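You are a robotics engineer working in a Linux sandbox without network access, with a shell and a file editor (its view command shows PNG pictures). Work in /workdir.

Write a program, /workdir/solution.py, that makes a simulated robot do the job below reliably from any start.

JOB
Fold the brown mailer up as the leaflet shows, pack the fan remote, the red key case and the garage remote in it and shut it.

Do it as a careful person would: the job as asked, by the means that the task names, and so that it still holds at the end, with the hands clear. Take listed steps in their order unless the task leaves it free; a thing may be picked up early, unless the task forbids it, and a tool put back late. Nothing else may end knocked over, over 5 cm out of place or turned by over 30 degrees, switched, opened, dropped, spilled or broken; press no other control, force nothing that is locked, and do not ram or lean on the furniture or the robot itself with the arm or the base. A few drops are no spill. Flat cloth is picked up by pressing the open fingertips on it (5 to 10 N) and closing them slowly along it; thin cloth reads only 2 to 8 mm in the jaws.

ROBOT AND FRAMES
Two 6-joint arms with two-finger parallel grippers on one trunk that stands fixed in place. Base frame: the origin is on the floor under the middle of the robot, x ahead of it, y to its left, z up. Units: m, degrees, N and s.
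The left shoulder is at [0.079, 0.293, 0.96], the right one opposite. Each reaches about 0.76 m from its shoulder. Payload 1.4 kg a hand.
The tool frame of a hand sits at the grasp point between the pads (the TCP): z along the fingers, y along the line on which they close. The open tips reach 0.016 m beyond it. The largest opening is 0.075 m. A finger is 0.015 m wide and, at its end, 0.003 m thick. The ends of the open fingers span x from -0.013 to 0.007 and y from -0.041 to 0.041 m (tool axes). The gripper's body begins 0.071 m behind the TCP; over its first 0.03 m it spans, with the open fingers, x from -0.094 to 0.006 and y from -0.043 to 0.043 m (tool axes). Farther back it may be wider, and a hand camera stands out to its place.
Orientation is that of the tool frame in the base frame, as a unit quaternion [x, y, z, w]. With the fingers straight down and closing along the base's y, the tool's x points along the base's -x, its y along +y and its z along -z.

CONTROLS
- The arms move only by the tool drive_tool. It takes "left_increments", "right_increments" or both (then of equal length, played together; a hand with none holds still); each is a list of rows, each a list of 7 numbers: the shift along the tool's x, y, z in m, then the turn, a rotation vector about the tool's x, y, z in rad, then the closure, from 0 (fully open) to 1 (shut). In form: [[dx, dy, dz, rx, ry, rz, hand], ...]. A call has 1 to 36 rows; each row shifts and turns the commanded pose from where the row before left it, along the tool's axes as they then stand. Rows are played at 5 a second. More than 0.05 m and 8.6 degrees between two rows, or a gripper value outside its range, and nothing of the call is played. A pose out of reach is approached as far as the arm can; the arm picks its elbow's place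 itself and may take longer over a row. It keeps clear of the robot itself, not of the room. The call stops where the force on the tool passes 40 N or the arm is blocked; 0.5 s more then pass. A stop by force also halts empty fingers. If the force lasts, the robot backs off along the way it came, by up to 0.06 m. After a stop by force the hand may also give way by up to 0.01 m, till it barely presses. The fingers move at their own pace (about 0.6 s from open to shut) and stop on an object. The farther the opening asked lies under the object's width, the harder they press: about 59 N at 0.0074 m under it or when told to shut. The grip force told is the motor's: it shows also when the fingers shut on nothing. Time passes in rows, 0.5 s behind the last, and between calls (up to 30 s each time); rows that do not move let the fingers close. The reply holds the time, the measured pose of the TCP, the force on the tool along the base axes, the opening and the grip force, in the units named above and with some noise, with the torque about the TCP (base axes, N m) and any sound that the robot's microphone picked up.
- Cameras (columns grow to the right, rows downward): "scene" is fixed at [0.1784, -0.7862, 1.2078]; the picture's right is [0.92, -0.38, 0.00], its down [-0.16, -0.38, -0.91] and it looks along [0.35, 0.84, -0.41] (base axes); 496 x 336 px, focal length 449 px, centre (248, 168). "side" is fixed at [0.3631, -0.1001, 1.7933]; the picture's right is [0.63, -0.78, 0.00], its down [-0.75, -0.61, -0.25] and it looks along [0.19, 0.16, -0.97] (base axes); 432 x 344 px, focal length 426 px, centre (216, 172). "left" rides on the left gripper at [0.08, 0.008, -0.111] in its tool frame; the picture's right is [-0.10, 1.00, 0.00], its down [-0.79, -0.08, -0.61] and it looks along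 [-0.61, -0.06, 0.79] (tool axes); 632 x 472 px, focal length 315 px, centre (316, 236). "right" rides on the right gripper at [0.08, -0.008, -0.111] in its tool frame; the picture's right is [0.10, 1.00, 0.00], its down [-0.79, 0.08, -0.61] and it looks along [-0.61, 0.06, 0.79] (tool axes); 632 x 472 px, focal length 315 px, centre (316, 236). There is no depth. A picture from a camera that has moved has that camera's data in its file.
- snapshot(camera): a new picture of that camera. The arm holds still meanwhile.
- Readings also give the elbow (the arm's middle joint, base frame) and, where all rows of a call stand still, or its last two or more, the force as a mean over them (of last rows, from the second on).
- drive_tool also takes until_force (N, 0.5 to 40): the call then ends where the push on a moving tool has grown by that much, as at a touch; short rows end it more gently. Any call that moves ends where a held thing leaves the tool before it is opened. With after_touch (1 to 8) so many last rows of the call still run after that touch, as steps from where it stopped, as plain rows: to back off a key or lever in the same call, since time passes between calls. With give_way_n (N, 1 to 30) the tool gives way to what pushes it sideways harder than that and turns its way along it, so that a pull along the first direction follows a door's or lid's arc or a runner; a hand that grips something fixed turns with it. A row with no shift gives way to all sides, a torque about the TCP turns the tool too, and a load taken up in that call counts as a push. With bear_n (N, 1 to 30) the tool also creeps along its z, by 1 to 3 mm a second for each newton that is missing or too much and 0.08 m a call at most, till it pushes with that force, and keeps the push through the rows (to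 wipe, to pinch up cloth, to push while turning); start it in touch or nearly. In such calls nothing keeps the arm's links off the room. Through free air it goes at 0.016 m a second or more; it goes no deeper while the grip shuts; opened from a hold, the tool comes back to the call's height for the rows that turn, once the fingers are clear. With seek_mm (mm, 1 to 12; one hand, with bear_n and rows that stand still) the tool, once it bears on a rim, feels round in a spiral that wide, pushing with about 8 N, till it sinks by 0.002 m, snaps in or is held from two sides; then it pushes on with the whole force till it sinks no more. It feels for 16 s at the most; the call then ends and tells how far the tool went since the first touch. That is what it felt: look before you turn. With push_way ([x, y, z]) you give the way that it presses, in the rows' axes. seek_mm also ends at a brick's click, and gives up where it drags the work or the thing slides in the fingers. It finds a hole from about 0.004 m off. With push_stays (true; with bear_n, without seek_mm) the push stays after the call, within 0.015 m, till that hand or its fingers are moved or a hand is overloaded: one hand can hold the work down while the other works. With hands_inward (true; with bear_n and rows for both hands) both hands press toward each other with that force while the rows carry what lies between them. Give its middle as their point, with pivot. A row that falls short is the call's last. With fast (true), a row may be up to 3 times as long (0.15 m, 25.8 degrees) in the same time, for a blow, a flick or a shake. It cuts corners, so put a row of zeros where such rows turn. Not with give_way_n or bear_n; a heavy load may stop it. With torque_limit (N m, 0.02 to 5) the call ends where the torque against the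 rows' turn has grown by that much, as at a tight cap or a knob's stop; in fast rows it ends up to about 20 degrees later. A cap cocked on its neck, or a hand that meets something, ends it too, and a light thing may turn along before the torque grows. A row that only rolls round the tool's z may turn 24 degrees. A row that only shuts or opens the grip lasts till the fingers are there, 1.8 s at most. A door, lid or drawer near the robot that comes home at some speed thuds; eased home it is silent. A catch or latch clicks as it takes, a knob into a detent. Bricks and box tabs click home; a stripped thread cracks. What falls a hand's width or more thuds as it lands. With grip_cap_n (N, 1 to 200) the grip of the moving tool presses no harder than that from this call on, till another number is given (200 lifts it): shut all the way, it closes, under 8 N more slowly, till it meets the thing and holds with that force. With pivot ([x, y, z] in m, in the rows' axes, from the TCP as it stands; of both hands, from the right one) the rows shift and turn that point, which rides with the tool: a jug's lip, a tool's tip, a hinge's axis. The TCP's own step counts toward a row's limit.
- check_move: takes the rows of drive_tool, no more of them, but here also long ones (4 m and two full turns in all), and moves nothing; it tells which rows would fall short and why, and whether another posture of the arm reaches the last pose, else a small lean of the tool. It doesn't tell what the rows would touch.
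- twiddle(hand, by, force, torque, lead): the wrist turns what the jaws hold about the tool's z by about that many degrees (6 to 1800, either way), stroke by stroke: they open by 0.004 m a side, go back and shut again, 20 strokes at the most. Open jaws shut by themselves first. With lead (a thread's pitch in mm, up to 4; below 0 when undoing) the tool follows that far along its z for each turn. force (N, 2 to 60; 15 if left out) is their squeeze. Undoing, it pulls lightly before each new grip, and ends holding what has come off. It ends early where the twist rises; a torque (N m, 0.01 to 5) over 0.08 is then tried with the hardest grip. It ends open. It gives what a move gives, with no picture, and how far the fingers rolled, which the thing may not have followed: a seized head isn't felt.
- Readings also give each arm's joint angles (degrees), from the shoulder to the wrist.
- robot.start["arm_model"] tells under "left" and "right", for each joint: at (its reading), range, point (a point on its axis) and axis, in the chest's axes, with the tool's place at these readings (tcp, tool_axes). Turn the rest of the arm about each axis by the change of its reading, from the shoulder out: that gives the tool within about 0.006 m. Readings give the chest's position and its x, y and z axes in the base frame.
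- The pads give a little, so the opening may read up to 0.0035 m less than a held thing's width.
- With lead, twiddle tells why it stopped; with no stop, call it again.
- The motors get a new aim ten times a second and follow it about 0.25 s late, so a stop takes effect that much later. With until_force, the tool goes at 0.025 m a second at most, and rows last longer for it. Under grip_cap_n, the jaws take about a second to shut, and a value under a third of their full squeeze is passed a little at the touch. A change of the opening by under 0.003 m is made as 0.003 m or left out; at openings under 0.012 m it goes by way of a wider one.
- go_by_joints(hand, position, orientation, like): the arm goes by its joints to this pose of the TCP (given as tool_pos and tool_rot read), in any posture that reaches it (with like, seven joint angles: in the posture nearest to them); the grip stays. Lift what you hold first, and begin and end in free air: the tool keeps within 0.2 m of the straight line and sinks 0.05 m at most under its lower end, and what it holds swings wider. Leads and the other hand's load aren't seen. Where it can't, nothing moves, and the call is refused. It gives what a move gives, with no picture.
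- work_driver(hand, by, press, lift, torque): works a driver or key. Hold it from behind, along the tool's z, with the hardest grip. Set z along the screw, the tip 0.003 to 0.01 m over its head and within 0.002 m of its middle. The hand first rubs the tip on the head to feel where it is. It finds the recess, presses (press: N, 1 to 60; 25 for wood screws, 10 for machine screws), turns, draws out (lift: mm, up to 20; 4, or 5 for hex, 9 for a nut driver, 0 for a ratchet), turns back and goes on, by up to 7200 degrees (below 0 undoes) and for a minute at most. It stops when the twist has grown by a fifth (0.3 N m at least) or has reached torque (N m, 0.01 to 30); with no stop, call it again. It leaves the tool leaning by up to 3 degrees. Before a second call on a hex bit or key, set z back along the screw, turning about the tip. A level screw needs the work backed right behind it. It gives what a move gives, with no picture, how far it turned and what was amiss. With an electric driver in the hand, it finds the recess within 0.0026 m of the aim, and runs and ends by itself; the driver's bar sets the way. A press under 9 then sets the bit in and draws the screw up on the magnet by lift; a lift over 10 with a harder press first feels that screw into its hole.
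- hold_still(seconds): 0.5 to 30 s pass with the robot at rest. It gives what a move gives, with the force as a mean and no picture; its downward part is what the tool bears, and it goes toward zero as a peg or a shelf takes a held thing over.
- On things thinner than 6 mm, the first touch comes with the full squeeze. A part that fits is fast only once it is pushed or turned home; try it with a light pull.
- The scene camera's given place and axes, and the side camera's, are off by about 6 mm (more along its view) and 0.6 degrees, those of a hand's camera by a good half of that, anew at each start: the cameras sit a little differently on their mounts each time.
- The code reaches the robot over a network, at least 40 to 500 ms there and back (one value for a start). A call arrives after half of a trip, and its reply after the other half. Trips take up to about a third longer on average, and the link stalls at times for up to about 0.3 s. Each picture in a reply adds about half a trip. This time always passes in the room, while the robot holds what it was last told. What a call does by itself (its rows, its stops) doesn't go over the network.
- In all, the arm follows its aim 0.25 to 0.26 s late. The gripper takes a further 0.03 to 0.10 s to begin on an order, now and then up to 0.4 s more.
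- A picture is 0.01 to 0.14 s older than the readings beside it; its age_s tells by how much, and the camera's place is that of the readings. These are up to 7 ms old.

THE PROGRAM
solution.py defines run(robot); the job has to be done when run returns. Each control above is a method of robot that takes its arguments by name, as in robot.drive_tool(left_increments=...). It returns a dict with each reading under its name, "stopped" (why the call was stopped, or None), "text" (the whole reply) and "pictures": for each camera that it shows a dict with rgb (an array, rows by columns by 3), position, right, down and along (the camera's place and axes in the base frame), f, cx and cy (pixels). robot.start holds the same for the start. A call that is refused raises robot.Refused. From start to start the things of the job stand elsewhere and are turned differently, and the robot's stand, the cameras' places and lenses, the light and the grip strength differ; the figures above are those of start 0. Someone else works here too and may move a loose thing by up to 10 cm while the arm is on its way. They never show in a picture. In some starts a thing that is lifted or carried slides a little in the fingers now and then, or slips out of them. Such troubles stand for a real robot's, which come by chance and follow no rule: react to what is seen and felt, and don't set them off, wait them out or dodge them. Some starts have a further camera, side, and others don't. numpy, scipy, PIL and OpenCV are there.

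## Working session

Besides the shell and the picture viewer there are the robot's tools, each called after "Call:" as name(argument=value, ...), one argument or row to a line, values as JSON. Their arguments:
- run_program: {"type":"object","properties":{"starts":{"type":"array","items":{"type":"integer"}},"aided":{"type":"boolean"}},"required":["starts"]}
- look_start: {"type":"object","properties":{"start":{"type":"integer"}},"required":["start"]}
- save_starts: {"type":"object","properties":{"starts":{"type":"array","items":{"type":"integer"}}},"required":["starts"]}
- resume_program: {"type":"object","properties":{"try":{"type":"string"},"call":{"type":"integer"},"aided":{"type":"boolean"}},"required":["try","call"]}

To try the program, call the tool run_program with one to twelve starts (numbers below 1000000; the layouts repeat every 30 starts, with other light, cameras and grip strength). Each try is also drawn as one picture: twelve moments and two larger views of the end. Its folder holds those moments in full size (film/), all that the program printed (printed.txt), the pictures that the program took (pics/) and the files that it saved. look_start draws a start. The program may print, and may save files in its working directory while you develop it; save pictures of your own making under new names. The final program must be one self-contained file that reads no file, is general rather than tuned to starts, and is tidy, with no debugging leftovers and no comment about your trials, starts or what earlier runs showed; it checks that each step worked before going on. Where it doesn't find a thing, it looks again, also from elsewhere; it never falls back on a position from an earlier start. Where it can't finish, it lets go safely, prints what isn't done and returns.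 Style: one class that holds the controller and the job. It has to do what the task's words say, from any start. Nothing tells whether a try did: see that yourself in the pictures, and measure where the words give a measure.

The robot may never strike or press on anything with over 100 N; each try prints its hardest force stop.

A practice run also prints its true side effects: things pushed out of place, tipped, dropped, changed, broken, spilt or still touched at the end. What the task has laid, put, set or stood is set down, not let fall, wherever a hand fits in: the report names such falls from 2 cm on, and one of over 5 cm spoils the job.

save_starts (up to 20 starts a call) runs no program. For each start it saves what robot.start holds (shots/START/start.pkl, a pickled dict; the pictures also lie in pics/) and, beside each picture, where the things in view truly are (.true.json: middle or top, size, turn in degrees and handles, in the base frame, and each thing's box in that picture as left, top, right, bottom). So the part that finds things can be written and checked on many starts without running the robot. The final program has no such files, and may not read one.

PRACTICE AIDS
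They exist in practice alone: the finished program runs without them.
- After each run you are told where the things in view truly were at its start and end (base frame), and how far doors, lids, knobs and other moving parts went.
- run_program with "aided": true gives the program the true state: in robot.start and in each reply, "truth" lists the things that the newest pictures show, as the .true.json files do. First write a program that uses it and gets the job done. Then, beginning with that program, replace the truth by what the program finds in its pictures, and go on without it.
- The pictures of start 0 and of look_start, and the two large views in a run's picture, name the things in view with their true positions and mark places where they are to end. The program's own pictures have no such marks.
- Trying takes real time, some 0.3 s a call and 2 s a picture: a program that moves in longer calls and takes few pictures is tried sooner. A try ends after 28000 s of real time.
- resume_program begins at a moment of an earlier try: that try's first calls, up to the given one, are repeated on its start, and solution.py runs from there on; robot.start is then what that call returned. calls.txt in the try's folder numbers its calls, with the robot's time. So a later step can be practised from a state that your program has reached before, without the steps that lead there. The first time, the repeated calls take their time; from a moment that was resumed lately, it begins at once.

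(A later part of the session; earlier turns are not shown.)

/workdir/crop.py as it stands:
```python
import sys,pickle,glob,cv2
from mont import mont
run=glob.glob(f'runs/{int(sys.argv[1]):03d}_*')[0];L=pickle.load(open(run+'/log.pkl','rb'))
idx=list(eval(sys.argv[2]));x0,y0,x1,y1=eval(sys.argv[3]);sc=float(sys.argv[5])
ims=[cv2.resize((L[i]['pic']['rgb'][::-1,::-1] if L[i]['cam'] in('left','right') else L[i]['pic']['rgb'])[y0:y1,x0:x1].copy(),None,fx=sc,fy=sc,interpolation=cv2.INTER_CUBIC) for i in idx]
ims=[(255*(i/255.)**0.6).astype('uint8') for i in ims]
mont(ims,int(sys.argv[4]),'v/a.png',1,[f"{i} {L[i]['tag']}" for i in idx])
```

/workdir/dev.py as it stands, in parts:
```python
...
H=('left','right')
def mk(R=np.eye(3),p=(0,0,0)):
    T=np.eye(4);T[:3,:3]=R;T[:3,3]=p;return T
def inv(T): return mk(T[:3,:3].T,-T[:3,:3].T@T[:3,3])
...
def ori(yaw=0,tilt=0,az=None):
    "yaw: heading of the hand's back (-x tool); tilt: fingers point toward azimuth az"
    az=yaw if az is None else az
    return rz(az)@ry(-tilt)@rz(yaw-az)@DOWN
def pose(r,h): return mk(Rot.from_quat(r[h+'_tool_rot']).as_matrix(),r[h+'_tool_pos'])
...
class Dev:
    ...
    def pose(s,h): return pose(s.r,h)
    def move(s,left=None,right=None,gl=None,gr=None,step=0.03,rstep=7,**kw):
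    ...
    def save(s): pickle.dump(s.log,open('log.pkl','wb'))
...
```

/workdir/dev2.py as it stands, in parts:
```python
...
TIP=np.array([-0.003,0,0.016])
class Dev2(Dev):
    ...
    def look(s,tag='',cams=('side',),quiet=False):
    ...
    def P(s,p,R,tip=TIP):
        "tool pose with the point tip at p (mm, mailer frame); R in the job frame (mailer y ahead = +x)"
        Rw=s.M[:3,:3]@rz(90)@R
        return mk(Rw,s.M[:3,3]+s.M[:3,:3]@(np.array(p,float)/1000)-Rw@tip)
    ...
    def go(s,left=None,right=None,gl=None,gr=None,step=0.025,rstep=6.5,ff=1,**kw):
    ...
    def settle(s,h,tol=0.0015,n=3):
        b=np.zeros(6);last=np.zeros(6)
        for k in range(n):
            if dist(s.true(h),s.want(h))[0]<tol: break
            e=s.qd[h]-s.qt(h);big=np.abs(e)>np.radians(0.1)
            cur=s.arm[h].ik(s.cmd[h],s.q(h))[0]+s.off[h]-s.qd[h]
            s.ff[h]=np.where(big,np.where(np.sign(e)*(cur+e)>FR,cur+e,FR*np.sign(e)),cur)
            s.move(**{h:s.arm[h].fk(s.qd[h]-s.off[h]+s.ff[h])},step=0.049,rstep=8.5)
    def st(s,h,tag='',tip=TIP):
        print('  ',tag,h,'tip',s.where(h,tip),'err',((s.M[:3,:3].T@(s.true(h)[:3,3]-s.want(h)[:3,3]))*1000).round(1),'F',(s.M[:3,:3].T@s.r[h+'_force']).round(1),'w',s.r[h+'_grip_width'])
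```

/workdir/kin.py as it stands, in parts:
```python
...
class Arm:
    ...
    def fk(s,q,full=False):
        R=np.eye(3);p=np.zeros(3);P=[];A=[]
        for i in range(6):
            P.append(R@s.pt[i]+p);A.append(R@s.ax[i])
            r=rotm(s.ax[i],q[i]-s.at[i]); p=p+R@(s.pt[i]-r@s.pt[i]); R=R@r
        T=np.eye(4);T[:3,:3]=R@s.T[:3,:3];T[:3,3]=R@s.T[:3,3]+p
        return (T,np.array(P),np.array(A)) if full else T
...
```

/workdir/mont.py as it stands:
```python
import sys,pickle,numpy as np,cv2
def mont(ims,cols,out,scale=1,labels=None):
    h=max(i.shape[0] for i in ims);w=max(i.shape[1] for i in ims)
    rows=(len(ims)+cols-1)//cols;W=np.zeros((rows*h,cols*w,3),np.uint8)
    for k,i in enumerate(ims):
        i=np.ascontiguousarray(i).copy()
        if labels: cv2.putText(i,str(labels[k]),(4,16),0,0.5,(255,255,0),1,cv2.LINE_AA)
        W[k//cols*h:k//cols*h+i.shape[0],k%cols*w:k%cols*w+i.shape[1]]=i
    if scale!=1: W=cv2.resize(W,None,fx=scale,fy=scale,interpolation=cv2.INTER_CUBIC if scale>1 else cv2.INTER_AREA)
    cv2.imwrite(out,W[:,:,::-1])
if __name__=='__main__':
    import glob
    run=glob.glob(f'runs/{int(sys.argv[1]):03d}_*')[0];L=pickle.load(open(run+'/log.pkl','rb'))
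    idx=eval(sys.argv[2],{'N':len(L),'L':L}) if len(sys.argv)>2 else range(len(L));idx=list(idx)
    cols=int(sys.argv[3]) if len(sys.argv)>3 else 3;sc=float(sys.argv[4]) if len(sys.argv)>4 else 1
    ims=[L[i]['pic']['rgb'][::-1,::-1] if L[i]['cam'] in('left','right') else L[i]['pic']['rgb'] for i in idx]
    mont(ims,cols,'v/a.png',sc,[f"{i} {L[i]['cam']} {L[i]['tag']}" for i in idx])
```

Call:
run_program(
  starts=[3],
  aided=true,
)

```text
start 3: the program ran to its end; ended at 52 s after 56 calls; force stops 0; side effects: parcel is still touched; picture: runs/009_start3/film.png
truly, at the start (base frame, m): brown mailer middle [0.422, -0.046, 0.741], turned -88.0 degrees; fan remote middle [0.529, 0.18, 0.748], turned -78.0 degrees; brown mailer inside top [0.426, -0.046, 0.743], turned -88.0 degrees; red key case middle [0.342, -0.4, 0.748], turned 69.0 degrees; garage remote middle [0.316, 0.246, 0.748], turned 164.0 degrees; brown mailer right front ear middle [0.337, -0.165, 0.741], turned to -0.0 degrees (shut 90.0, open 0.0); brown mailer front wall middle [0.332, -0.049, 0.741], turned to 0.0 degrees (shut 90.0, open 0.0); brown mailer left front ear middle [0.328, 0.067, 0.741], turned to -0.0 degrees (shut 90.0, open 0.0); brown mailer right outer wall middle [0.427, -0.171, 0.741], turned to -0.0 degrees (shut 90.0, open 0.0); brown mailer right wall top middle [0.428, -0.206, 0.741], turned to 0.0 degrees (shut 90.0, open 0.0); brown mailer left wall top middle [0.416, 0.114, 0.741], turned to 0.0 degrees (shut 90.0, open 0.0); brown mailer left outer wall middle [0.417, 0.079, 0.741], turned to -0.0 degrees (shut 90.0, open 0.0); brown mailer left inner wall middle [0.415, 0.148, 0.741], turned to 0.0 degrees (shut 90.0, open 0.0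); brown mailer right inner wall middle [0.429, -0.24, 0.741], turned to 0.0 degrees (shut 90.0, open 0.0); brown mailer right back ear middle [0.515, -0.159, 0.741], turned to 0.0 degrees (shut 90.0, open 0.0); brown mailer back wall middle [0.513, -0.042, 0.741], turned to -0.0 degrees (shut 90.0, open 0.0)
truly, at the end (base frame, m): brown mailer middle [0.426, -0.036, 0.741], turned -88.0 degrees; fan remote middle [0.529, 0.18, 0.748], turned -78.0 degrees; brown mailer inside top [0.43, -0.036, 0.743], turned -88.0 degrees; red key case middle [0.342, -0.4, 0.748], turned 69.0 degrees; garage remote middle [0.316, 0.246, 0.748], turned 164.0 degrees; brown mailer right inner wall middle [0.434, -0.23, 0.742], turned to 0.0 degrees (shut 90.0, open 0.0); brown mailer front wall middle [0.336, -0.04, 0.742], turned to 0.0 degrees (shut 90.0, open 0.0); brown mailer left outer wall middle [0.421, 0.089, 0.742], turned to 0.0 degrees (shut 90.0, open 0.0); brown mailer back wall middle [0.517, -0.032, 0.742], turned to 0.0 degrees (shut 90.0, open 0.0); brown mailer right wall top middle [0.432, -0.196, 0.742], turned to -0.1 degrees (shut 90.0, open 0.0); brown mailer left front ear middle [0.332, 0.076, 0.742], turned to 0.0 degrees (shut 90.0, open 0.0); brown mailer left back ear middle [0.51, 0.084, 0.742], turned to 0.0 degrees (shut 90.0, open 0.0); brown mailer left wall top middle [0.42, 0.124, 0.742], turned to 0.0 degrees (shut 90.0, open 0.0); brown mailer right outer wall middle [0.431, -0.161, 0.742], turned to 0.0 degrees (shut 90.0, open 0.0); brown mailer right front ear middle [0.341, -0.156, 0.742], turned to 0.0 degrees (shut 90.0, open 0.0); brown mailer left inner wall middle [0.418, 0.158, 0.742], turned to -0.0 degrees (shut 90.0, open 0.0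)
truly, parts that move: brown mailer right front ear turns from 90 (shut) to 0 (open) degrees: -0 at the start, -0 to -0 on the way, 0 at the end; brown mailer front wall turns from 90 (shut) to 0 (open) degrees: 0 at the start, 0 to 0 on the way, 0 at the end; brown mailer left front ear turns from 90 (shut) to 0 (open) degrees: -0 at the start, -0 to -0 on the way, 0 at the end; brown mailer right outer wall turns from 90 (shut) to 0 (open) degrees: -0 at the start, -0 to 3.3 on the way, 0 at the end; brown mailer right wall top turns from 90 (shut) to 0 (open) degrees: 0 at the start, -0.1 to 4.1 on the way, -0.1 at the end; brown mailer left wall top turns from 90 (shut) to 0 (open) degrees: 0 at the start, 0 to 0 on the way, 0 at the end; brown mailer left outer wall turns from 90 (shut) to 0 (open) degrees: -0 at the start, -0 to -0 on the way, 0 at the end; brown mailer left inner wall turns from 90 (shut) to 0 (open) degrees: 0 at the start, 0 to 0 on the way, -0 at the end
7] err [ 8.4 -1.1  1.3] F [ 3.1 -2.5  2. ] w 0.0381
  [3] 213 t 16.5  | M [0.422, -0.046, 0.741] -88.0 0
   (212, 6) right tip [221.9  -1.    4.4] err [ 9.2 -0.9 -2. ] F [ 2.5 -1.8 -0.9] w 0.0381
  [4] 212 t 17.9  | M [0.422, -0.046, 0.741] -88.0 0
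   (210, 10) right tip [221.6  -0.8   7.6] err [10.8 -0.5 -2.8] F [ 3.3 -1.4 -2.3] w 0.0385
  [5] 210 t 19.3 RO1 | M [0.422, -0.046, 0.741] -88.0 0
   (207, 15) right tip [220.8   0.2  12. ] err [12.9  0.4 -3.5] F [ 4.1  0.2 -1.1] w 0.0385
  [6] 207 t 20.9 RO2 RT1 RI1 | M [0.423, -0.046, 0.741] -88.0 0
   (203, 20) right tip [219.8  -0.7  15.7] err [15.7 -0.6 -4.9] F [ 5.   0.5 -1.1] w 0.0385
  [7] 203 t 22.4 RO3 RT2 RI2 | M [0.423, -0.045, 0.741] -88.0 0
   (195, 25) right tip [216.5   0.8  21. ] err [20.   0.9 -4.9] F [ 4.9 -0.6 -1.5] w 0.0385
  [8] 195 t 24.2 RO3 RT4 RI4 | M [0.424, -0.042, 0.741] -88.0 0
   (180, 30) right tip [182.4  -0.   30.1] err [ 2.  -0.1 -0.2] F [ 0.2  2.3 -0.3] w 0.0381
  [9] 180 t 26.2  | M [0.426, -0.036, 0.741] -88.0 0
  [11] off t 28.0  | M [0.426, -0.036, 0.741] -88.0 0
   45 right tip [233.6  -0.4   4. ] err [-0.4 -0.4  6. ] F [ 1.8 -1.4  5.5] w 0.0377
   (222, -2) right tip [230.8   1.6   4.6] err [8.6 1.7 6.6] F [5.9 4.7 0. ] w 0.0381
  [12] 222 t 36.5  | M [0.426, -0.036, 0.741] -88.0 0
   (214, -2) right tip [225.    3.6   4.3] err [10.5  3.6  6.2] F [6.7 2.6 3.1] w 0.0381
  [13] 214 t 38.0  | M [0.426, -0.036, 0.741] -88.0 0
   (213, 2) right tip [222.3   1.7   5.1] err [8.9 1.7 3.1] F [4.9 2.4 0.9] w 0.0381
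  [14] 213 t 39.4  | M [0.426, -0.036, 0.741] -88.0 0
   (212, 6) right tip [221.8  -0.2   5.5] err [ 9.4 -0.2 -0.5] F [ 5.7  3.2 -0.9] w 0.0381
  [15] 212 t 40.8  | M [0.426, -0.036, 0.741] -88.0 0
   (210, 10) right tip [221.7  -0.8   5.8] err [11.1 -0.9 -4.2] F [ 6.6  4.3 -0.7] w 0.0381
  [16] 210 t 42.2  | M [0.426, -0.036, 0.741] -88.0 0
   (207, 15) right tip [209.   -2.    9.9] err [ 1.5 -1.9 -5.2] F [ 1.6  3.7 -2.5] w 0.0381
  [17] 207 t 43.8  | M [0.426, -0.036, 0.741] -88.0 0
   (203, 20) right tip [204.9  -2.7  15.7] err [ 1.6 -2.4 -4.3] F [ 1.2  2.8 -1.8] w 0.0381
  [18] 203 t 45.4  | M [0.426, -0.036, 0.741] -88.0 0
   (195, 25) right tip [195.   -2.2  21.1] err [-0.2 -2.  -3.9] F [ 1.4  3.6 -1.4] w 0.0381
  [19] 195 t 46.9  | M [0.426, -0.036, 0.741] -88.0 0
   (180, 30) right tip [181.1  -2.6  27.3] err [ 0.9 -2.4 -2.7] F [ 1.7  3.5 -1.1] w 0.0381
  [20] 180 t 48.9  | M [0.426, -0.036, 0.741] -88.0 0
  [22] off t 50.7  | M [0.426, -0.036, 0.741] -88.0 0
```

```bash
cd /workdir; head -6 runs/009_start3/printed.txt; python3 crop.py 9 "[2,5,7,8,13,16]" "(200,160,460,472)" 6 1.25
```

```text
   20 right tip [234.5  -1.8   2.1] err [ 0.5 -1.7  4.1] F [ 1.6 -0.8  8. ] w 0.0377
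   (222, -2) right tip [232.8  -1.4   2.9] err [10.4 -1.1  4.7] F [5.2 1.5 4.3] w 0.0381
  [1] 222 t 13.5  | M [0.422, -0.046, 0.741] -88.0 0
   (214, -2) right tip [227.3  -0.1   3. ] err [12.5  0.   4.5] F [4.9 2.4 2.6] w 0.0381
  [2] 214 t 15.1  | M [0.422, -0.046, 0.741] -88.0 0
   (213, 2) right tip [222.1  -1.1   3.7] err [ 8.4 -1.1  1.3] F [ 3.1 -2.5  2. ] w 0.0381
```

View /workdir/v/a.png

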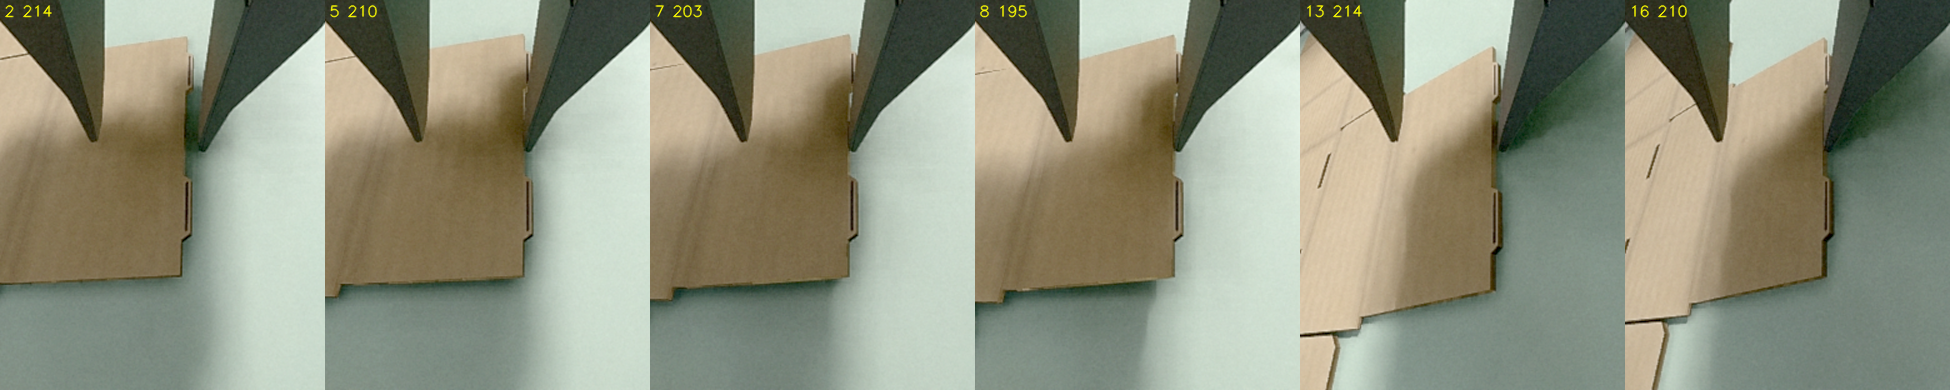

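```bash
cd /workdir; cat > solution.py <<'E'
import sys; sys.path.insert(0,'/workdir')
from dev2 import *
def run(robot):
    d=Dev2(robot,3);P=d.P
    RL=ori(-40,20);RR=ori(90,15,0)
    tip=TIP+[0,0.01875,0]
    d.go(left=P((-50,30,60),RL),right=P((50,-132,60),RR,tip),gl=1,gr=0.5)
    d.go(left=P((-50,30,15),RL),right=P((50,-132,15),RR,tip));d.settle('right')
    d.go(left=P((-50,30,-18),RL),right=P((50,-130,0),RR,tip),step=0.005);d.st('right','',tip)
    def arc(a,r): return P((50,-59-r*np.cos(np.radians(a)),1.5+r*np.sin(np.radians(a))),RR,tip)
    d.go(right=arc(-1,53),step=0.005);d.st('right','push',tip)
    for a in (5,10,20,30,40,50,60):
        d.go(right=arc(a+3,54),step=0.005);d.st('right',a,tip);d.look(a,('right',))
    d.go(right=arc(55,90));d.look('off',('right','side'))
    d.robot.hold_still(seconds=20);d.look('later',('right','side'))
    d.save()
E
```

```text
(no output)
```

Call:
run_program(
  starts=[3],
  aided=true,
)

```text
start 3: the program ran to its end; ended at 45 s after 26 calls; force stops 0; side effects: parcel is still touched; picture: runs/010_start3/film.png
truly, at the start (base frame, m): brown mailer middle [0.422, -0.046, 0.741], turned -88.0 degrees; fan remote middle [0.529, 0.18, 0.748], turned -78.0 degrees; brown mailer inside top [0.426, -0.046, 0.743], turned -88.0 degrees; red key case middle [0.342, -0.4, 0.748], turned 69.0 degrees; garage remote middle [0.316, 0.246, 0.748], turned 164.0 degrees; brown mailer right front ear middle [0.337, -0.165, 0.741], turned to -0.0 degrees (shut 90.0, open 0.0); brown mailer front wall middle [0.332, -0.049, 0.741], turned to 0.0 degrees (shut 90.0, open 0.0); brown mailer left front ear middle [0.328, 0.067, 0.741], turned to -0.0 degrees (shut 90.0, open 0.0); brown mailer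 right outer wall middle [0.427, -0.171, 0.741], turned to -0.0 degrees (shut 90.0, open 0.0); brown mailer right wall top middle [0.428, -0.206, 0.741], turned to 0.0 degrees (shut 90.0, open 0.0); brown mailer left wall top middle [0.416, 0.114, 0.741], turned to 0.0 degrees (shut 90.0, open 0.0); brown mailer left outer wall middle [0.417, 0.079, 0.741], turned to -0.0 degrees (shut 90.0, open 0.0); brown mailer left inner wall middle [0.415, 0.148, 0.741], turned to 0.0 degrees (shut 90.0, open 0.0); brown mailer right inner wall middle [0.429, -0.24, 0.741], turned to 0.0 degrees (shut 90.0, open 0.0); brown mailer right back ear middle [0.515, -0.159, 0.741], turned to 0.0 degrees (shut 90.0, open 0.0); brown mailer back wall middle [0.513, -0.042, 0.741], turned to -0.0 degrees (shut 90.0, open 0.0)
truly, at the end (base frame, m): brown mailer middle [0.423, -0.046, 0.741], turned -88.0 degrees; fan remote middle [0.529, 0.18, 0.748], turned -78.0 degrees; brown mailer inside top [0.427, -0.046, 0.743], turned -88.0 degrees; red key case middle [0.342, -0.4, 0.748], turned 69.0 degrees; garage remote middle [0.316, 0.246, 0.748], turned 164.0 degrees; brown mailer left outer wall middle [0.418, 0.079, 0.742], turned to 0.0 degrees (shut 90.0, open 0.0); brown mailer back wall middle [0.513, -0.043, 0.741], turned to 0.0 degrees (shut 90.0, open 0.0); brown mailer left back ear middle [0.507, 0.073, 0.742], turned to 0.0 degrees (shut 90.0, open 0.0); brown mailer front wall middle [0.332, -0.05, 0.742], turned to 0.0 degrees (shut 90.0, open 0.0); brown mailer left wall top middle [0.416, 0.113, 0.742], turned to -0.0 degrees (shut 90.0, open 0.0); brown mailer right front ear middle [0.338, -0.166, 0.742], turned to 0.0 degrees (shut 90.0, open 0.0); brown mailer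 left front ear middle [0.329, 0.066, 0.742], turned to -0.0 degrees (shut 90.0, open 0.0); brown mailer left inner wall middle [0.415, 0.148, 0.742], turned to -0.0 degrees (shut 90.0, open 0.0); brown mailer right outer wall middle [0.427, -0.171, 0.742], turned to 0.0 degrees (shut 90.0, open 0.0); brown mailer left lid wing middle [0.599, 0.066, 0.741], turned to 0.0 degrees (shut 90.0, open 0.0); brown mailer lid middle [0.602, -0.04, 0.741], turned to -0.0 degrees (shut 90.0, open 0.0)
truly, parts that move: brown mailer right front ear turns from 90 (shut) to 0 (open) degrees: -0 at the start, -0 to -0 on the way, 0 at the end; brown mailer front wall turns from 90 (shut) to 0 (open) degrees: 0 at the start, 0 to 0 on the way, 0 at the end; brown mailer left front ear turns from 90 (shut) to 0 (open) degrees: -0 at the start, -0 to -0 on the way, -0 at the end; brown mailer right outer wall turns from 90 (shut) to 0 (open) degrees: -0 at the start, -0 to -0 on the way, 0 at the end; brown mailer right wall top turns from 90 (shut) to 0 (open) degrees: 0 at the start, 0 to 0 on the way, -0 at the end; brown mailer left wall top turns from 90 (shut) to 0 (open) degrees: 0 at the start, 0 to 0 on the way, -0 at the end; brown mailer left outer wall turns from 90 (shut) to 0 (open) degrees: -0 at the start, -0 to -0 on the way, 0 at the end; brown mailer left inner wall turns from 90 (shut) to 0 (open) degrees: 0 at the start, 0 to 0 on the way, -0 at the end
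    right tip [  51.8 -131.7    1.7] err [ 1.7 -1.6  1.7] F [ 1.3 -1.4  6.8] w 0.0381
   push right tip [  53.2 -128.3    1.7] err [  3.  -15.1   0.3] F [ 0.9 -5.3  4.4] w 0.0381
   5 right tip [  50.6 -118.6    7.3] err [ 0.7 -5.5 -2.2] F [-0.7 -1.  -2.6] w 0.0381
  [1] 5 t 11.2  | M [0.422, -0.046, 0.741] -88.0 0
   10 right tip [  48.6 -113.5   12.9] err [-1.2 -1.7 -0.9] F [-1.5  0.2 -2.4] w 0.0381
  [2] 10 t 12.6  | M [0.422, -0.046, 0.741] -88.0 0
   20 right tip [  47.7 -110.5   21. ] err [-2.  -1.6 -1.8] F [-0.2 -0.9 -1.9] w 0.0381
  [3] 20 t 14.2  | M [0.422, -0.046, 0.741] -88.0 0
   30 right tip [  48.2 -104.9   29.8] err [-1.5 -0.5 -1.2] F [-0.1 -1.2 -2.1] w 0.0381
  [4] 30 t 15.8  | M [0.422, -0.046, 0.741] -88.0 0
   40 right tip [ 49.  -99.4  38. ] err [-0.8 -0.7 -0.5] F [-2.9  0.5 -2.4] w 0.0381
  [5] 40 t 17.4  | M [0.422, -0.046, 0.741] -88.0 0
   50 right tip [ 49.  -91.   44.3] err [-0.8  0.5 -0.4] F [-0.1 -0.2 -1.9] w 0.0381
  [6] 50 t 18.9  | M [0.422, -0.046, 0.741] -88.0 0
   60 right tip [ 48.5 -84.8  49.6] err [-1.4 -1.3 -0.1] F [ 2.3 -3.1 -0.6] w 0.0381
  [7] 60 t 20.5  | M [0.422, -0.046, 0.741] -88.0 0
  [9] off t 22.1  | M [0.422, -0.046, 0.741] -88.0 0
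  [11] later t 22.1  | M [0.423, -0.046, 0.741] -88.0 0
```

```bash
cd /workdir; cat > solution.py <<'E'
import sys; sys.path.insert(0,'/workdir')
from dev2 import *
def run(robot):
    d=Dev2(robot,3);P=d.P
    RL=ori(-40,20);RR=ori(90,12,0)
    tip=TIP+[0,0.01875,0]
    d.go(left=P((-50,30,60),RL),right=P((50,-132,60),RR,tip),gl=1,gr=0.5)
    d.go(left=P((-50,30,15),RL),right=P((50,-129,12),RR,tip));d.settle('right')
    d.go(left=P((-50,30,-22),RL),right=P((50,-128,1.5),RR,tip),step=0.005);d.st('right','',tip)
    def arc(a,r): return P((50,-59-r*np.cos(np.radians(a)),1.5+r*np.sin(np.radians(a))),RR,tip)
    for r in (58,53,49,45):
        d.go(right=arc(0,r),step=0.005);d.st('right','push',tip)
    for a in (5,10,20,30,40,50,60):
        d.go(right=arc(a+3,50),step=0.005);d.st('right',a,tip);d.look(a,('right',))
    d.go(right=arc(55,90));d.look('off',('right','side'))
    d.robot.hold_still(seconds=20);d.look('later',('right','side'))
    d.save()
E
```

```text
(no output)
```

Call:
run_program(
  starts=[3],
  aided=true,
)

```text
start 3: the program ran to its end; ended at 49 s after 31 calls; force stops 0; side effects: parcel is still touched; picture: runs/011_start3/film.png
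truly, at the start (base frame, m): brown mailer middle [0.422, -0.046, 0.741], turned -88.0 degrees; fan remote middle [0.529, 0.18, 0.748], turned -78.0 degrees; brown mailer inside top [0.426, -0.046, 0.743], turned -88.0 degrees; red key case middle [0.342, -0.4, 0.748], turned 69.0 degrees; garage remote middle [0.316, 0.246, 0.748], turned 164.0 degrees; brown mailer right front ear middle [0.337, -0.165, 0.741], turned to -0.0 degrees (shut 90.0, open 0.0); brown mailer front wall middle [0.332, -0.049, 0.741], turned to 0.0 degrees (shut 90.0, open 0.0); brown mailer left front ear middle [0.328, 0.067, 0.741], turned to -0.0 degrees (shut 90.0, open 0.0); brown mailer right outer wall middle [0.427, -0.171, 0.741], turned to -0.0 degrees (shut 90.0, open 0.0); brown mailer right wall top middle [0.428, -0.206, 0.741], turned to 0.0 degrees (shut 90.0, open 0.0); brown mailer left wall top middle [0.416, 0.114, 0.741], turned to 0.0 degrees (shut 90.0, open 0.0); brown mailer left outer wall middle [0.417, 0.079, 0.741], turned to -0.0 degrees (shut 90.0, open 0.0); brown mailer left inner wall middle [0.415, 0.148, 0.741], turned to 0.0 degrees (shut 90.0, open 0.0); brown mailer right inner wall middle [0.429, -0.24, 0.741], turned to 0.0 degrees (shut 90.0, open 0.0); brown mailer right back ear middle [0.515, -0.159, 0.741], turned to 0.0 degrees (shut 90.0, open 0.0); brown mailer back wall middle [0.513, -0.042, 0.741], turned to -0.0 degrees (shut 90.0, open 0.0)
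truly, at the end (base frame, m): brown mailer middle [0.423, -0.046, 0.741], turned -88.0 degrees; fan remote middle [0.529, 0.18, 0.748], turned -78.0 degrees; brown mailer inside top [0.427, -0.046, 0.743], turned -88.0 degrees; red key case middle [0.342, -0.4, 0.748], turned 69.0 degrees; garage remote middle [0.316, 0.246, 0.748], turned 164.0 degrees; brown mailer left outer wall middle [0.418, 0.079, 0.742], turned to 0.0 degrees (shut 90.0, open 0.0); brown mailer back wall middle [0.513, -0.043, 0.741], turned to 0.0 degrees (shut 90.0, open 0.0); brown mailer left back ear middle [0.507, 0.073, 0.742], turned to 0.0 degrees (shut 90.0, open 0.0); brown mailer front wall middle [0.333, -0.05, 0.742], turned to 0.2 degrees (shut 90.0, open 0.0); brown mailer right front ear middle [0.338, -0.166, 0.742], turned to 0.0 degrees (shut 90.0, open 0.0); brown mailer left wall top middle [0.416, 0.113, 0.742], turned to -0.0 degrees (shut 90.0, open 0.0); brown mailer left front ear middle [0.329, 0.066, 0.742], turned to 0.0 degrees (shut 90.0, open 0.0); brown mailer left inner wall middle [0.415, 0.148, 0.742], turned to -0.0 degrees (shut 90.0, open 0.0); brown mailer right outer wall middle [0.428, -0.171, 0.741], turned to -0.0 degrees (shut 90.0, open 0.0); brown mailer left lid wing middle [0.599, 0.066, 0.742], turned to 0.0 degrees (shut 90.0, open 0.0); brown mailer lid middle [0.602, -0.039, 0.741], turned to -0.0 degrees (shut 90.0, open 0.0)
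truly, parts that move: brown mailer right front ear turns from 90 (shut) to 0 (open) degrees: -0 at the start, -0 to -0 on the way, 0 at the end; brown mailer front wall turns from 90 (shut) to 0 (open) degrees: 0 at the start, 0 to 0.2 on the way, 0.2 at the end; brown mailer left front ear turns from 90 (shut) to 0 (open) degrees: -0 at the start, -0 to -0 on the way, 0 at the end; brown mailer right outer wall turns from 90 (shut) to 0 (open) degrees: -0 at the start, -0 to -0 on the way, -0 at the end; brown mailer right wall top turns from 90 (shut) to 0 (open) degrees: 0 at the start, 0 to 0 on the way, -0 at the end; brown mailer left wall top turns from 90 (shut) to 0 (open) degrees: 0 at the start, 0 to 0 on the way, -0 at the end; brown mailer left outer wall turns from 90 (shut) to 0 (open) degrees: -0 at the start, -0 to -0 on the way, 0 at the end; brown mailer left inner wall turns from 90 (shut) to 0 (open) degrees: 0 at the start, 0 to 0 on the way, -0 at the end
    right tip [  56.1 -133.7    1.5] err [ 5.7 -5.4 -0.2] F [ 0.4 -1.8  4.8] w 0.0381
   push right tip [  57.2 -132.4    1.9] err [  6.7 -14.4  -0.4] F [ 0.1 -5.5  4. ] w 0.0381
   push right tip [  57.5 -132.1    1.7] err [  7.  -18.7  -0.8] F [ 1.7 -6.5  5.2] w 0.0385
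   push right tip [  57.3 -130.5    1.4] err [  6.9 -20.9  -1.4] F [ 3.2 -7.8  7. ] w 0.0385
   push right tip [  57.7 -130.4    1.5] err [  7.3 -24.6  -1.5] F [ 1.  -7.2  6.7] w 0.0385
   5 right tip [  53.6 -118.1    6.1] err [ 3.4 -8.9 -2.9] F [-2.5  2.2 -1.9] w 0.0381
  [1] 5 t 16.1  | M [0.423, -0.046, 0.741] -88.0 0
   10 right tip [  49.7 -110.3   11.3] err [-0.2 -2.2 -1.7] F [-2.3  1.6 -3.5] w 0.0381
  [2] 10 t 17.5  | M [0.423, -0.046, 0.741] -88.0 0
   20 right tip [  47.6 -105.8   19.5] err [-2.1 -0.6 -1.7] F [-0.6 -0.4 -1.9] w 0.0381
  [3] 20 t 19.1  | M [0.423, -0.046, 0.741] -88.0 0
   30 right tip [  48.8 -102.3   27. ] err [-1.  -1.2 -1.9] F [-0.2  0.  -2. ] w 0.0381
  [4] 30 t 20.7  | M [0.423, -0.046, 0.741] -88.0 0
   40 right tip [ 49.4 -98.1  31.1] err [-0.3 -2.5 -4.7] F [-0.1  0.5 -1.3] w 0.0381
  [5] 40 t 22.2  | M [0.423, -0.046, 0.741] -88.0 0
   50 right tip [ 49.4 -98.1  31.1] err [ -0.3  -9.  -10.5] F [-0.1 -0.4 -2. ] w 0.0381
  [6] 50 t 23.6  | M [0.423, -0.046, 0.741] -88.0 0
   60 right tip [ 49.4 -98.1  31.1] err [ -0.3 -16.3 -15.1] F [-0.6  0.8 -2.2] w 0.0381
  [7] 60 t 25.0  | M [0.423, -0.046, 0.741] -88.0 0
  [9] off t 26.6  | M [0.423, -0.046, 0.741] -88.0 0
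  [11] later t 26.6  | M [0.423, -0.046, 0.741] -88.0 0
```

```bash
cd /workdir; python3 - <<'E'
from dev import *
am=pickle.load(open('shots/0/start.pkl','rb'))['arm_model']
for run in ['006_start3','006_start8']:
    O=pickle.load(open(f'runs/{run}/fr.pkl','rb'))
    for h in H:
        arm=Arm(am[h],np.array([0,0,0.96]));E=[];Tq=[]
        for o in O:
            c,q,F,T=o[h];X,P,A=arm.fk(q,True);J=np.r_[np.cross(A,X[:3,3]-P).T,A.T]
            E.append(c-q);Tq.append(-J.T@np.r_[F,T])
        E=np.array(E);Tq=np.array(Tq);out=[]
        for j in range(6):
            k,b=np.polyfit(E[:,j],Tq[:,j],1);out.append(f'{k:.1f}({b:.2f},{np.std(Tq[:,j]-k*E[:,j]):.2f})')
        print(run,h,*out)
L=pickle.load(open('runs/011_start3/log.pkl','rb'))
print(L[6]['r'])
E
```

```text
006_start3 left 25.1(-0.03,0.25) 3.1(-0.05,0.50) 87.4(-0.20,0.71) -3.6(0.03,0.68) 2.8(0.02,0.13) 5.4(-0.01,0.05)
006_start3 right 16.5(-0.01,0.15) -5.6(-0.02,0.27) 66.7(0.33,0.55) -10.2(0.07,0.50) 5.2(0.01,0.11) 3.0(-0.00,0.04)
006_start8 left 30.2(0.05,0.19) -0.1(-0.07,0.43) 84.4(-0.18,0.69) -18.4(-0.05,0.65) -0.5(0.01,0.10) 4.3(-0.00,0.04)
006_start8 right 26.8(-0.02,0.16) -4.1(-0.03,0.29) 73.2(0.27,0.55) 8.7(-0.02,0.49) 3.6(0.01,0.15) 4.8(0.00,0.05)
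{'stopped': None, 't': 23.6, 'left_tool_pos': [0.4425, 0.0103, 0.7579], 'left_tool_rot': [0.32, 0.933, -0.063, 0.151], 'left_force': [-2.6, 1.6, 13.5], 'left_ft_torque': [0.1, 0.04, -0.01], 'left_grip_width': 0.0, 'left_grasp_force': 41.2, 'left_joint angles': [36.7, 51.2, 0.0, 82.6, 27.5, 88.4, -0.8], 'left_elbow': [0.2411, 0.1651, 1.126], 'right_tool_pos': [0.3393, -0.0839, 0.7974], 'right_tool_rot': [0.722, -0.677, 0.079, -0.118], 'right_force': [-0.4, 0.1, -2.0], 'right_ft_torque': [0.07, 0.01, -0.02], 'right_grip_width': 0.0381, 'right_grasp_force': 0.1, 'right_joint angles': [47.2, 25.5, 0.0, 119.8, 21.1, 99.0, -47.6], 'right_elbow': [0.151, -0.2018, 1.1979], 'right hand out of reach, approached as far as the arm can': 'row 1 (row 1: the arm would meet the other arm; short by 0.004 m and 0.0 degrees)', "right joints allow a turn about the tool's z of": [0.0, -70.0], 'chest position': [-0.0003, -0.0001, 0.9601], 'chest axes': [[1.0, 0.0, 0.0002], [0.0, 1.0, -0.0001], [-0.0002, 0.0001, 1.0]], 'truth': [{'name': 'brown mailer', 'centre': [0.423, -0.046, 0.741], 'size': [0.186, 0.118, 0.003], 'yaw': -88.0, 'tilt': 0, 'foot_top_z': [0.74, 0.743]}, {'name': 'fan remote', 'centre': [0.529, 0.18, 0.748], 'size': [0.04, 0.088, 0.017], 'yaw': -78.0, 'tilt': 0, 'foot_top_z': [0.74, 0.757]}, {'name': 'brown mailer inside', 'top': [0.427, -0.046, 0.743], 'size': [0.142, 0.091], 'yaw': -88.0}, {'name': 'red key case', 'centre': [0.342, -0.4, 0.748], 'size': [0.042, 0.082, 0.017], 'yaw': 69.0, 'tilt': 0, 'foot_top_z': [0.74, 0.757]}, {'name': 'garage remote', 'centre': [0.316, 0.246, 0.748], 'size': [0.04, 0.072, 0.017], 'yaw': 164.0, 'tilt': 0, 'foot_top_z': [0.74, 0.757]}, {'name': 'brown mailer front wall', 'centre': [0.332, -0.05, 0.742], 'moves': 'turns', 'axis': [-0.04, 1.0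, 0.0], 'pivot': [0.364, -0.049, 0.741], 'now': 0.2, 'shut_open': [90.0, 0.0]}, {'name': 'brown mailer left outer wall', 'centre': [0.418, 0.079, 0.742], 'moves': 'turns', 'axis': [1.0, 0.04, 0.0], 'pivot': [0.419, 0.047, 0.741], 'now': 0.0, 'shut_open': [90.0, 0.0]}, {'name': 'brown mailer right front ear', 'centre': [0.338, -0.166, 0.742], 'handles': [[0.343, -0.186, 0.742]], 'moves': 'turns', 'axis': [-1.0, -0.04, 0.0], 'pivot': [0.335, -0.14, 0.742], 'now': 0.0, 'shut_open': [90.0, 0.0]}, {'name': 'brown mailer back wall', 'centre': [0.513, -0.043, 0.741], 'moves': 'turns', 'axis': [0.04, -1.0, 0.0], 'pivot': [0.482, -0.044, 0.741], 'now': 0.0, 'shut_open': [90.0, 0.0]}, {'name': 'brown mailer left back ear', 'centre': [0.507, 0.073, 0.742], 'handles': [[0.502, 0.094, 0.742]], 'moves': 'turns', 'axis': [1.0, 0.04, 0.0], 'pivot': [0.51, 0.047, 0.741], 'now': 0.0, 'shut_open': [90.0, 0.0]}, {'name': 'brown mailer left wall top', 'centre': [0.416, 0.113, 0.742], 'moves': 'turns', 'axis': [1.0, 0.04, 0.0], 'pivot': [0.416, 0.11, 0.742], 'now': -0.0, 'shut_open': [90.0, 0.0]}, {'name': 'brown mailer right outer wall', 'centre': [0.428, -0.171, 0.741], 'moves': 'turns', 'axis': [-1.0, -0.04, 0.0], 'pivot': [0.426, -0.139, 0.741], 'now': -0.0, 'shut_open': [90.0, 0.0]}, {'name': 'brown mailer left front ear', 'centre': [0.329, 0.066, 0.742], 'handles': [[0.332, 0.087, 0.742]], 'moves': 'turns', 'axis': [1.0, 0.04, 0.0], 'pivot': [0.328, 0.04, 0.742], 'now': 0.0, 'shut_open': [90.0, 0.0]}, {'name': 'brown mailer left inner wall', 'centre': [0.415, 0.148, 0.742], 'handles': [[0.414, 0.171, 0.742]], 'moves': 'turns', 'axis': [1.0, 0.04, 0.0], 'pivot': [0.416, 0.117, 0.742], 'now': -0.0, 'shut_open': [90.0, 0.0]}, {'name': 'brown mailer right wall top', 'centre': [0.429, -0.206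, 0.742], 'moves': 'turns', 'axis': [-1.0, -0.04, 0.0], 'pivot': [0.429, -0.202, 0.742], 'now': -0.0, 'shut_open': [90.0, 0.0]}, {'name': 'brown mailer left lid wing', 'centre': [0.598, 0.066, 0.742], 'handles': [[0.61, 0.089, 0.742]], 'moves': 'turns', 'axis': [1.0, 0.04, 0.0], 'pivot': [0.597, 0.043, 0.741], 'now': 0.0, 'shut_open': [90.0, 0.0]}]}
```

```bash
cd /workdir; python3 - <<'E'
from dev import *
am=pickle.load(open('shots/0/start.pkl','rb'))['arm_model']
for run in ['006_start3']:
    O=pickle.load(open(f'runs/{run}/fr.pkl','rb'))
    for h in H:
      arm=Arm(am[h],np.array([0,0,0.96]))
      for mode,lam in [('pos',0),('full',0),('full',0.01),('full',0.03),('full',0.05),('full',0.1)]:
        A_=[];b=[]
        for o in O:
            c,q,F,T=o[h];X,P,A=arm.fk(q,True);J=np.r_[np.cross(A,X[:3,3]-P).T,A.T]
            if mode=='pos': J=J[:3]
            G=np.linalg.solve(J@J.T+lam**2*np.eye(len(J)),J)[:3]
            A_.append(np.c_[-G*(c-q),np.eye(3)]);b.append(F)
        A_=np.vstack(A_);b=np.ravel(b);k=np.linalg.lstsq(A_,b,rcond=None)[0]
        print(h,mode,lam,k.round(1),np.std(A_@k-b).round(2),np.std(b).round(2))
E
```

```text
left pos 0 [ 33.8  32.  128.7  23.6  13.6  29.5  -0.3   0.   -0.2] 1.26 1.82
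left full 0 [ 29.   32.7  36.1 -11.4 -24.2   1.2  -0.5   0.1  -0.2] 1.13 1.82
left full 0.01 [ 29.1  32.8  36.2 -11.4 -24.3   1.2  -0.5   0.1  -0.2] 1.13 1.82
left full 0.03 [ 29.5  33.7  37.6 -11.3 -24.6   1.2  -0.5   0.1  -0.2] 1.13 1.82
left full 0.05 [ 30.2  35.2  40.4 -11.1 -25.3   1.3  -0.5   0.1  -0.2] 1.13 1.82
left full 0.1 [ 33.6  41.9  53.5  -9.9 -28.8   1.5  -0.5   0.1  -0.2] 1.13 1.82
right pos 0 [ 27.7  28.2  98.3   1.9   9.1 -12.    0.8   0.3   0.3] 1.02 1.41
right full 0 [ 16.7  32.9  28.1   1.9 -14.1  -2.5   0.8   0.2   0.2] 0.9 1.41
right full 0.01 [ 16.7  33.   28.2   1.9 -14.2  -2.5   0.8   0.2   0.2] 0.9 1.41
right full 0.03 [ 17.1  33.7  29.    2.  -14.4  -2.6   0.8   0.2   0.2] 0.89 1.41
right full 0.05 [ 18.   35.1  30.7   2.3 -14.9  -2.8   0.8   0.2   0.2] 0.89 1.41
right full 0.1 [ 21.9  41.7  38.5   3.4 -16.9  -3.6   0.8   0.2   0.2] 0.89 1.41
```

```bash
cd /workdir
cat > solution.py <<'E'
import sys; sys.path.insert(0,'/workdir')
from dev2 import *
def run(robot):
    d=Dev2(robot,3);P=d.P;rng=np.random.default_rng(0);out=[]
    d.go(left=P((-250,-50,150),ori(0,10)),gl=1,gr=1)
    for p,R in [((250,-70,0),ori(0,0)),((200,130,0),ori(20,25))]:
        d.go(right=P(np.add(p,(0,0,80)),R));d.go(right=P(np.add(p,(0,0,10)),R));d.go(right=P(np.add(p,(0,0,-22)),R),step=0.005)
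        q0=d.qd['right']-d.off['right']
        for k in range(25):
            c=q0+np.radians(rng.uniform(-1,1,6)*[1.2,1,1,2,2,2])
            d.move(right=[d.arm['right'].fk(c)]*3)
            out.append((c,d.arm['right'].ik(d.pose('right'),c)[0],d.r['right_mean force'] if 'right_mean force' in d.r else d.r['right_force'],d.r['right_ft_torque']))
        d.go(right=P(np.add(p,(0,0,80)),R))
    pickle.dump(out,open('st.pkl','wb'))
    out=[]
    def rand(h,c,s):
        sg=1 if h=='left' else -1
        while True:
            p=np.array(c)+rng.uniform(-1,1,3)*s
            az=np.degrees(np.arctan2(p[1]-0.3*sg,p[0]-0.06))
            T=mk(ori(az+rng.uniform(-100,100),rng.uniform(0,45),az+rng.uniform(-110,110)),p);q,e=d.arm[h].ik(T)
            if e<1e-3 and np.minimum(q-d.arm[h].rng[:,0],d.arm[h].rng[:,1]-q).min()>0.1: return T,q
    for k in range(14):
        a,b=H[k%2],H[1-k%2];sg=1 if a=='left' else -1
        d.move(**{b:mk(ori(0,10),[0.33,-0.42*sg,0.93])})
        T,q=rand(a,(0.40,0.04*sg,0.89),(0.07,0.05,0.02));q0=d.q(a)
        d.move(**{a:[d.arm[a].fk(q0+(q-q0)*t) for t in (0.25,0.5,0.75,1)],'g'+a[0]:float(k%4<2),'g'+b[0]:float(k%3==0)},step=0.04)
        for i in range(30):
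            T2,_=rand(b,T[:3,3]+[0,0,0.02],(0.08,0.05,0.07));mid=T2.copy();mid[1,3]-=0.28*sg
            path=[d.cmd[b],mid,T2];rows=[]
            for A,B in zip(path,path[1:]):
                D=inv(A)@B;rows.append([*D[:3,3],*Rot.from_matrix(D[:3,:3]).as_rotvec(),d.g[b]])
            r=robot.check_move(**{b+'_increments':[[float(x) for x in row] for row in rows]})
            out.append(dict(still=a,Ts=d.pose(a),Tc=d.cmd[a],g=dict(d.g),mid=mid,T=T2,text=r['text']))
            if k==0 and i<5: print(r['text'])
    pickle.dump(out,open('col.pkl','wb'))
E
```

```text
(no output)
```

Call:
run_program(
  starts=[3],
  aided=true,
)

```text
start 3: the program ran to its end; ended at 298 s after 508 calls; force stops 0; side effects: none; picture: runs/012_start3/film.png
truly, at the start (base frame, m): brown mailer middle [0.422, -0.046, 0.741], turned -88.0 degrees; fan remote middle [0.529, 0.18, 0.748], turned -78.0 degrees; brown mailer inside top [0.426, -0.046, 0.743], turned -88.0 degrees; red key case middle [0.342, -0.4, 0.748], turned 69.0 degrees; garage remote middle [0.316, 0.246, 0.748], turned 164.0 degrees; brown mailer right front ear middle [0.337, -0.165, 0.741], turned to -0.0 degrees (shut 90.0, open 0.0); brown mailer front wall middle [0.332, -0.049, 0.741], turned to 0.0 degrees (shut 90.0, open 0.0); brown mailer left front ear middle [0.328, 0.067, 0.741], turned to -0.0 degrees (shut 90.0, open 0.0); brown mailer right outer wall middle [0.427, -0.171, 0.741], turned to -0.0 degrees (shut 90.0, open 0.0); brown mailer right wall top middle [0.428, -0.206, 0.741], turned to 0.0 degrees (shut 90.0, open 0.0); brown mailer left wall top middle [0.416, 0.114, 0.741], turned to 0.0 degrees (shut 90.0, open 0.0); brown mailer left outer wall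 middle [0.417, 0.079, 0.741], turned to -0.0 degrees (shut 90.0, open 0.0); brown mailer left inner wall middle [0.415, 0.148, 0.741], turned to 0.0 degrees (shut 90.0, open 0.0); brown mailer right inner wall middle [0.429, -0.24, 0.741], turned to 0.0 degrees (shut 90.0, open 0.0); brown mailer right back ear middle [0.515, -0.159, 0.741], turned to 0.0 degrees (shut 90.0, open 0.0); brown mailer back wall middle [0.513, -0.042, 0.741], turned to -0.0 degrees (shut 90.0, open 0.0)
truly, at the end (base frame, m): brown mailer middle [0.422, -0.046, 0.741], turned -88.0 degrees; fan remote middle [0.529, 0.18, 0.748], turned -78.0 degrees; brown mailer inside top [0.426, -0.046, 0.743], turned -88.0 degrees; red key case middle [0.342, -0.4, 0.748], turned 69.0 degrees; garage remote middle [0.316, 0.246, 0.748], turned 164.0 degrees; brown mailer front wall middle [0.332, -0.049, 0.741], turned to 0.0 degrees (shut 90.0, open 0.0); brown mailer right front ear middle [0.337, -0.165, 0.741], turned to -0.0 degrees (shut 90.0, open 0.0); brown mailer right outer wall middle [0.427, -0.171, 0.741], turned to -0.0 degrees (shut 90.0, open 0.0); brown mailer right wall top middle [0.428, -0.206, 0.741], turned to 0.0 degrees (shut 90.0, open 0.0); brown mailer back wall middle [0.513, -0.042, 0.741], turned to -0.0 degrees (shut 90.0, open 0.0); brown mailer right back ear middle [0.515, -0.159, 0.741], turned to 0.0 degrees (shut 90.0, open 0.0); brown mailer right inner wall middle [0.429, -0.24, 0.741], turned to 0.0 degrees (shut 90.0, open 0.0); brown mailer left front ear middle [0.328, 0.067, 0.741], turned to -0.0 degrees (shut 90.0, open 0.0); brown mailer left outer wall middle [0.417, 0.079, 0.741], turned to -0.0 degrees (shut 90.0, open 0.0); brown mailer left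 wall top middle [0.416, 0.114, 0.741], turned to 0.0 degrees (shut 90.0, open 0.0); brown mailer left back ear middle [0.507, 0.074, 0.741], turned to 0.0 degrees (shut 90.0, open 0.0)
truly, parts that move: brown mailer right front ear turns from 90 (shut) to 0 (open) degrees: -0 at the start, -0 to -0 on the way, -0 at the end; brown mailer front wall turns from 90 (shut) to 0 (open) degrees: 0 at the start, 0 to 0 on the way, 0 at the end; brown mailer left front ear turns from 90 (shut) to 0 (open) degrees: -0 at the start, -0 to -0 on the way, -0 at the end; brown mailer right outer wall turns from 90 (shut) to 0 (open) degrees: -0 at the start, -0 to -0 on the way, -0 at the end; brown mailer right wall top turns from 90 (shut) to 0 (open) degrees: 0 at the start, 0 to 0 on the way, 0 at the end; brown mailer left wall top turns from 90 (shut) to 0 (open) degrees: 0 at the start, 0 to 0 on the way, 0 at the end; brown mailer left outer wall turns from 90 (shut) to 0 (open) degrees: -0 at the start, -0 to -0 on the way, -0 at the end; brown mailer left inner wall turns from 90 (shut) to 0 (open) degrees: 0 at the start, 0 to 0 on the way, 0 at the end
right hand would fall short: row 2 (row 2: the arm would meet the other arm; short by 0.147 m and 0.0 degrees; no clear posture reaches the last pose from here)
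right hand would fall short: row 2 (row 2: the arm would meet the other arm; short by 0.163 m and 0.0 degrees; no clear posture reaches the last pose from here; it does with the tool turned by [16.0, -25.0, 6.0] degrees about the base axes)
right hand would fall short: row 2 (row 2: the arm would meet the other arm; short by 0.089 m and 0.0 degrees; no clear posture reaches the last pose from here)
right hand would fall short: row 2 (row 2: the arm would meet the other arm; short by 0.186 m and 0.0 degrees; no clear posture reaches the last pose from here; it does with the tool turned by [3.0, -12.0, 9.0] degrees about the base axes)
right hand would fall short: row 1, 2 (row 1: joint 6 at its end (1 is at the shoulder); short by 0.025 m and 22.0 degrees; no clear posture reaches the last pose from here; it does with the tool turned by [23.0, -19.0, -6.0] degrees about the base axes)
```

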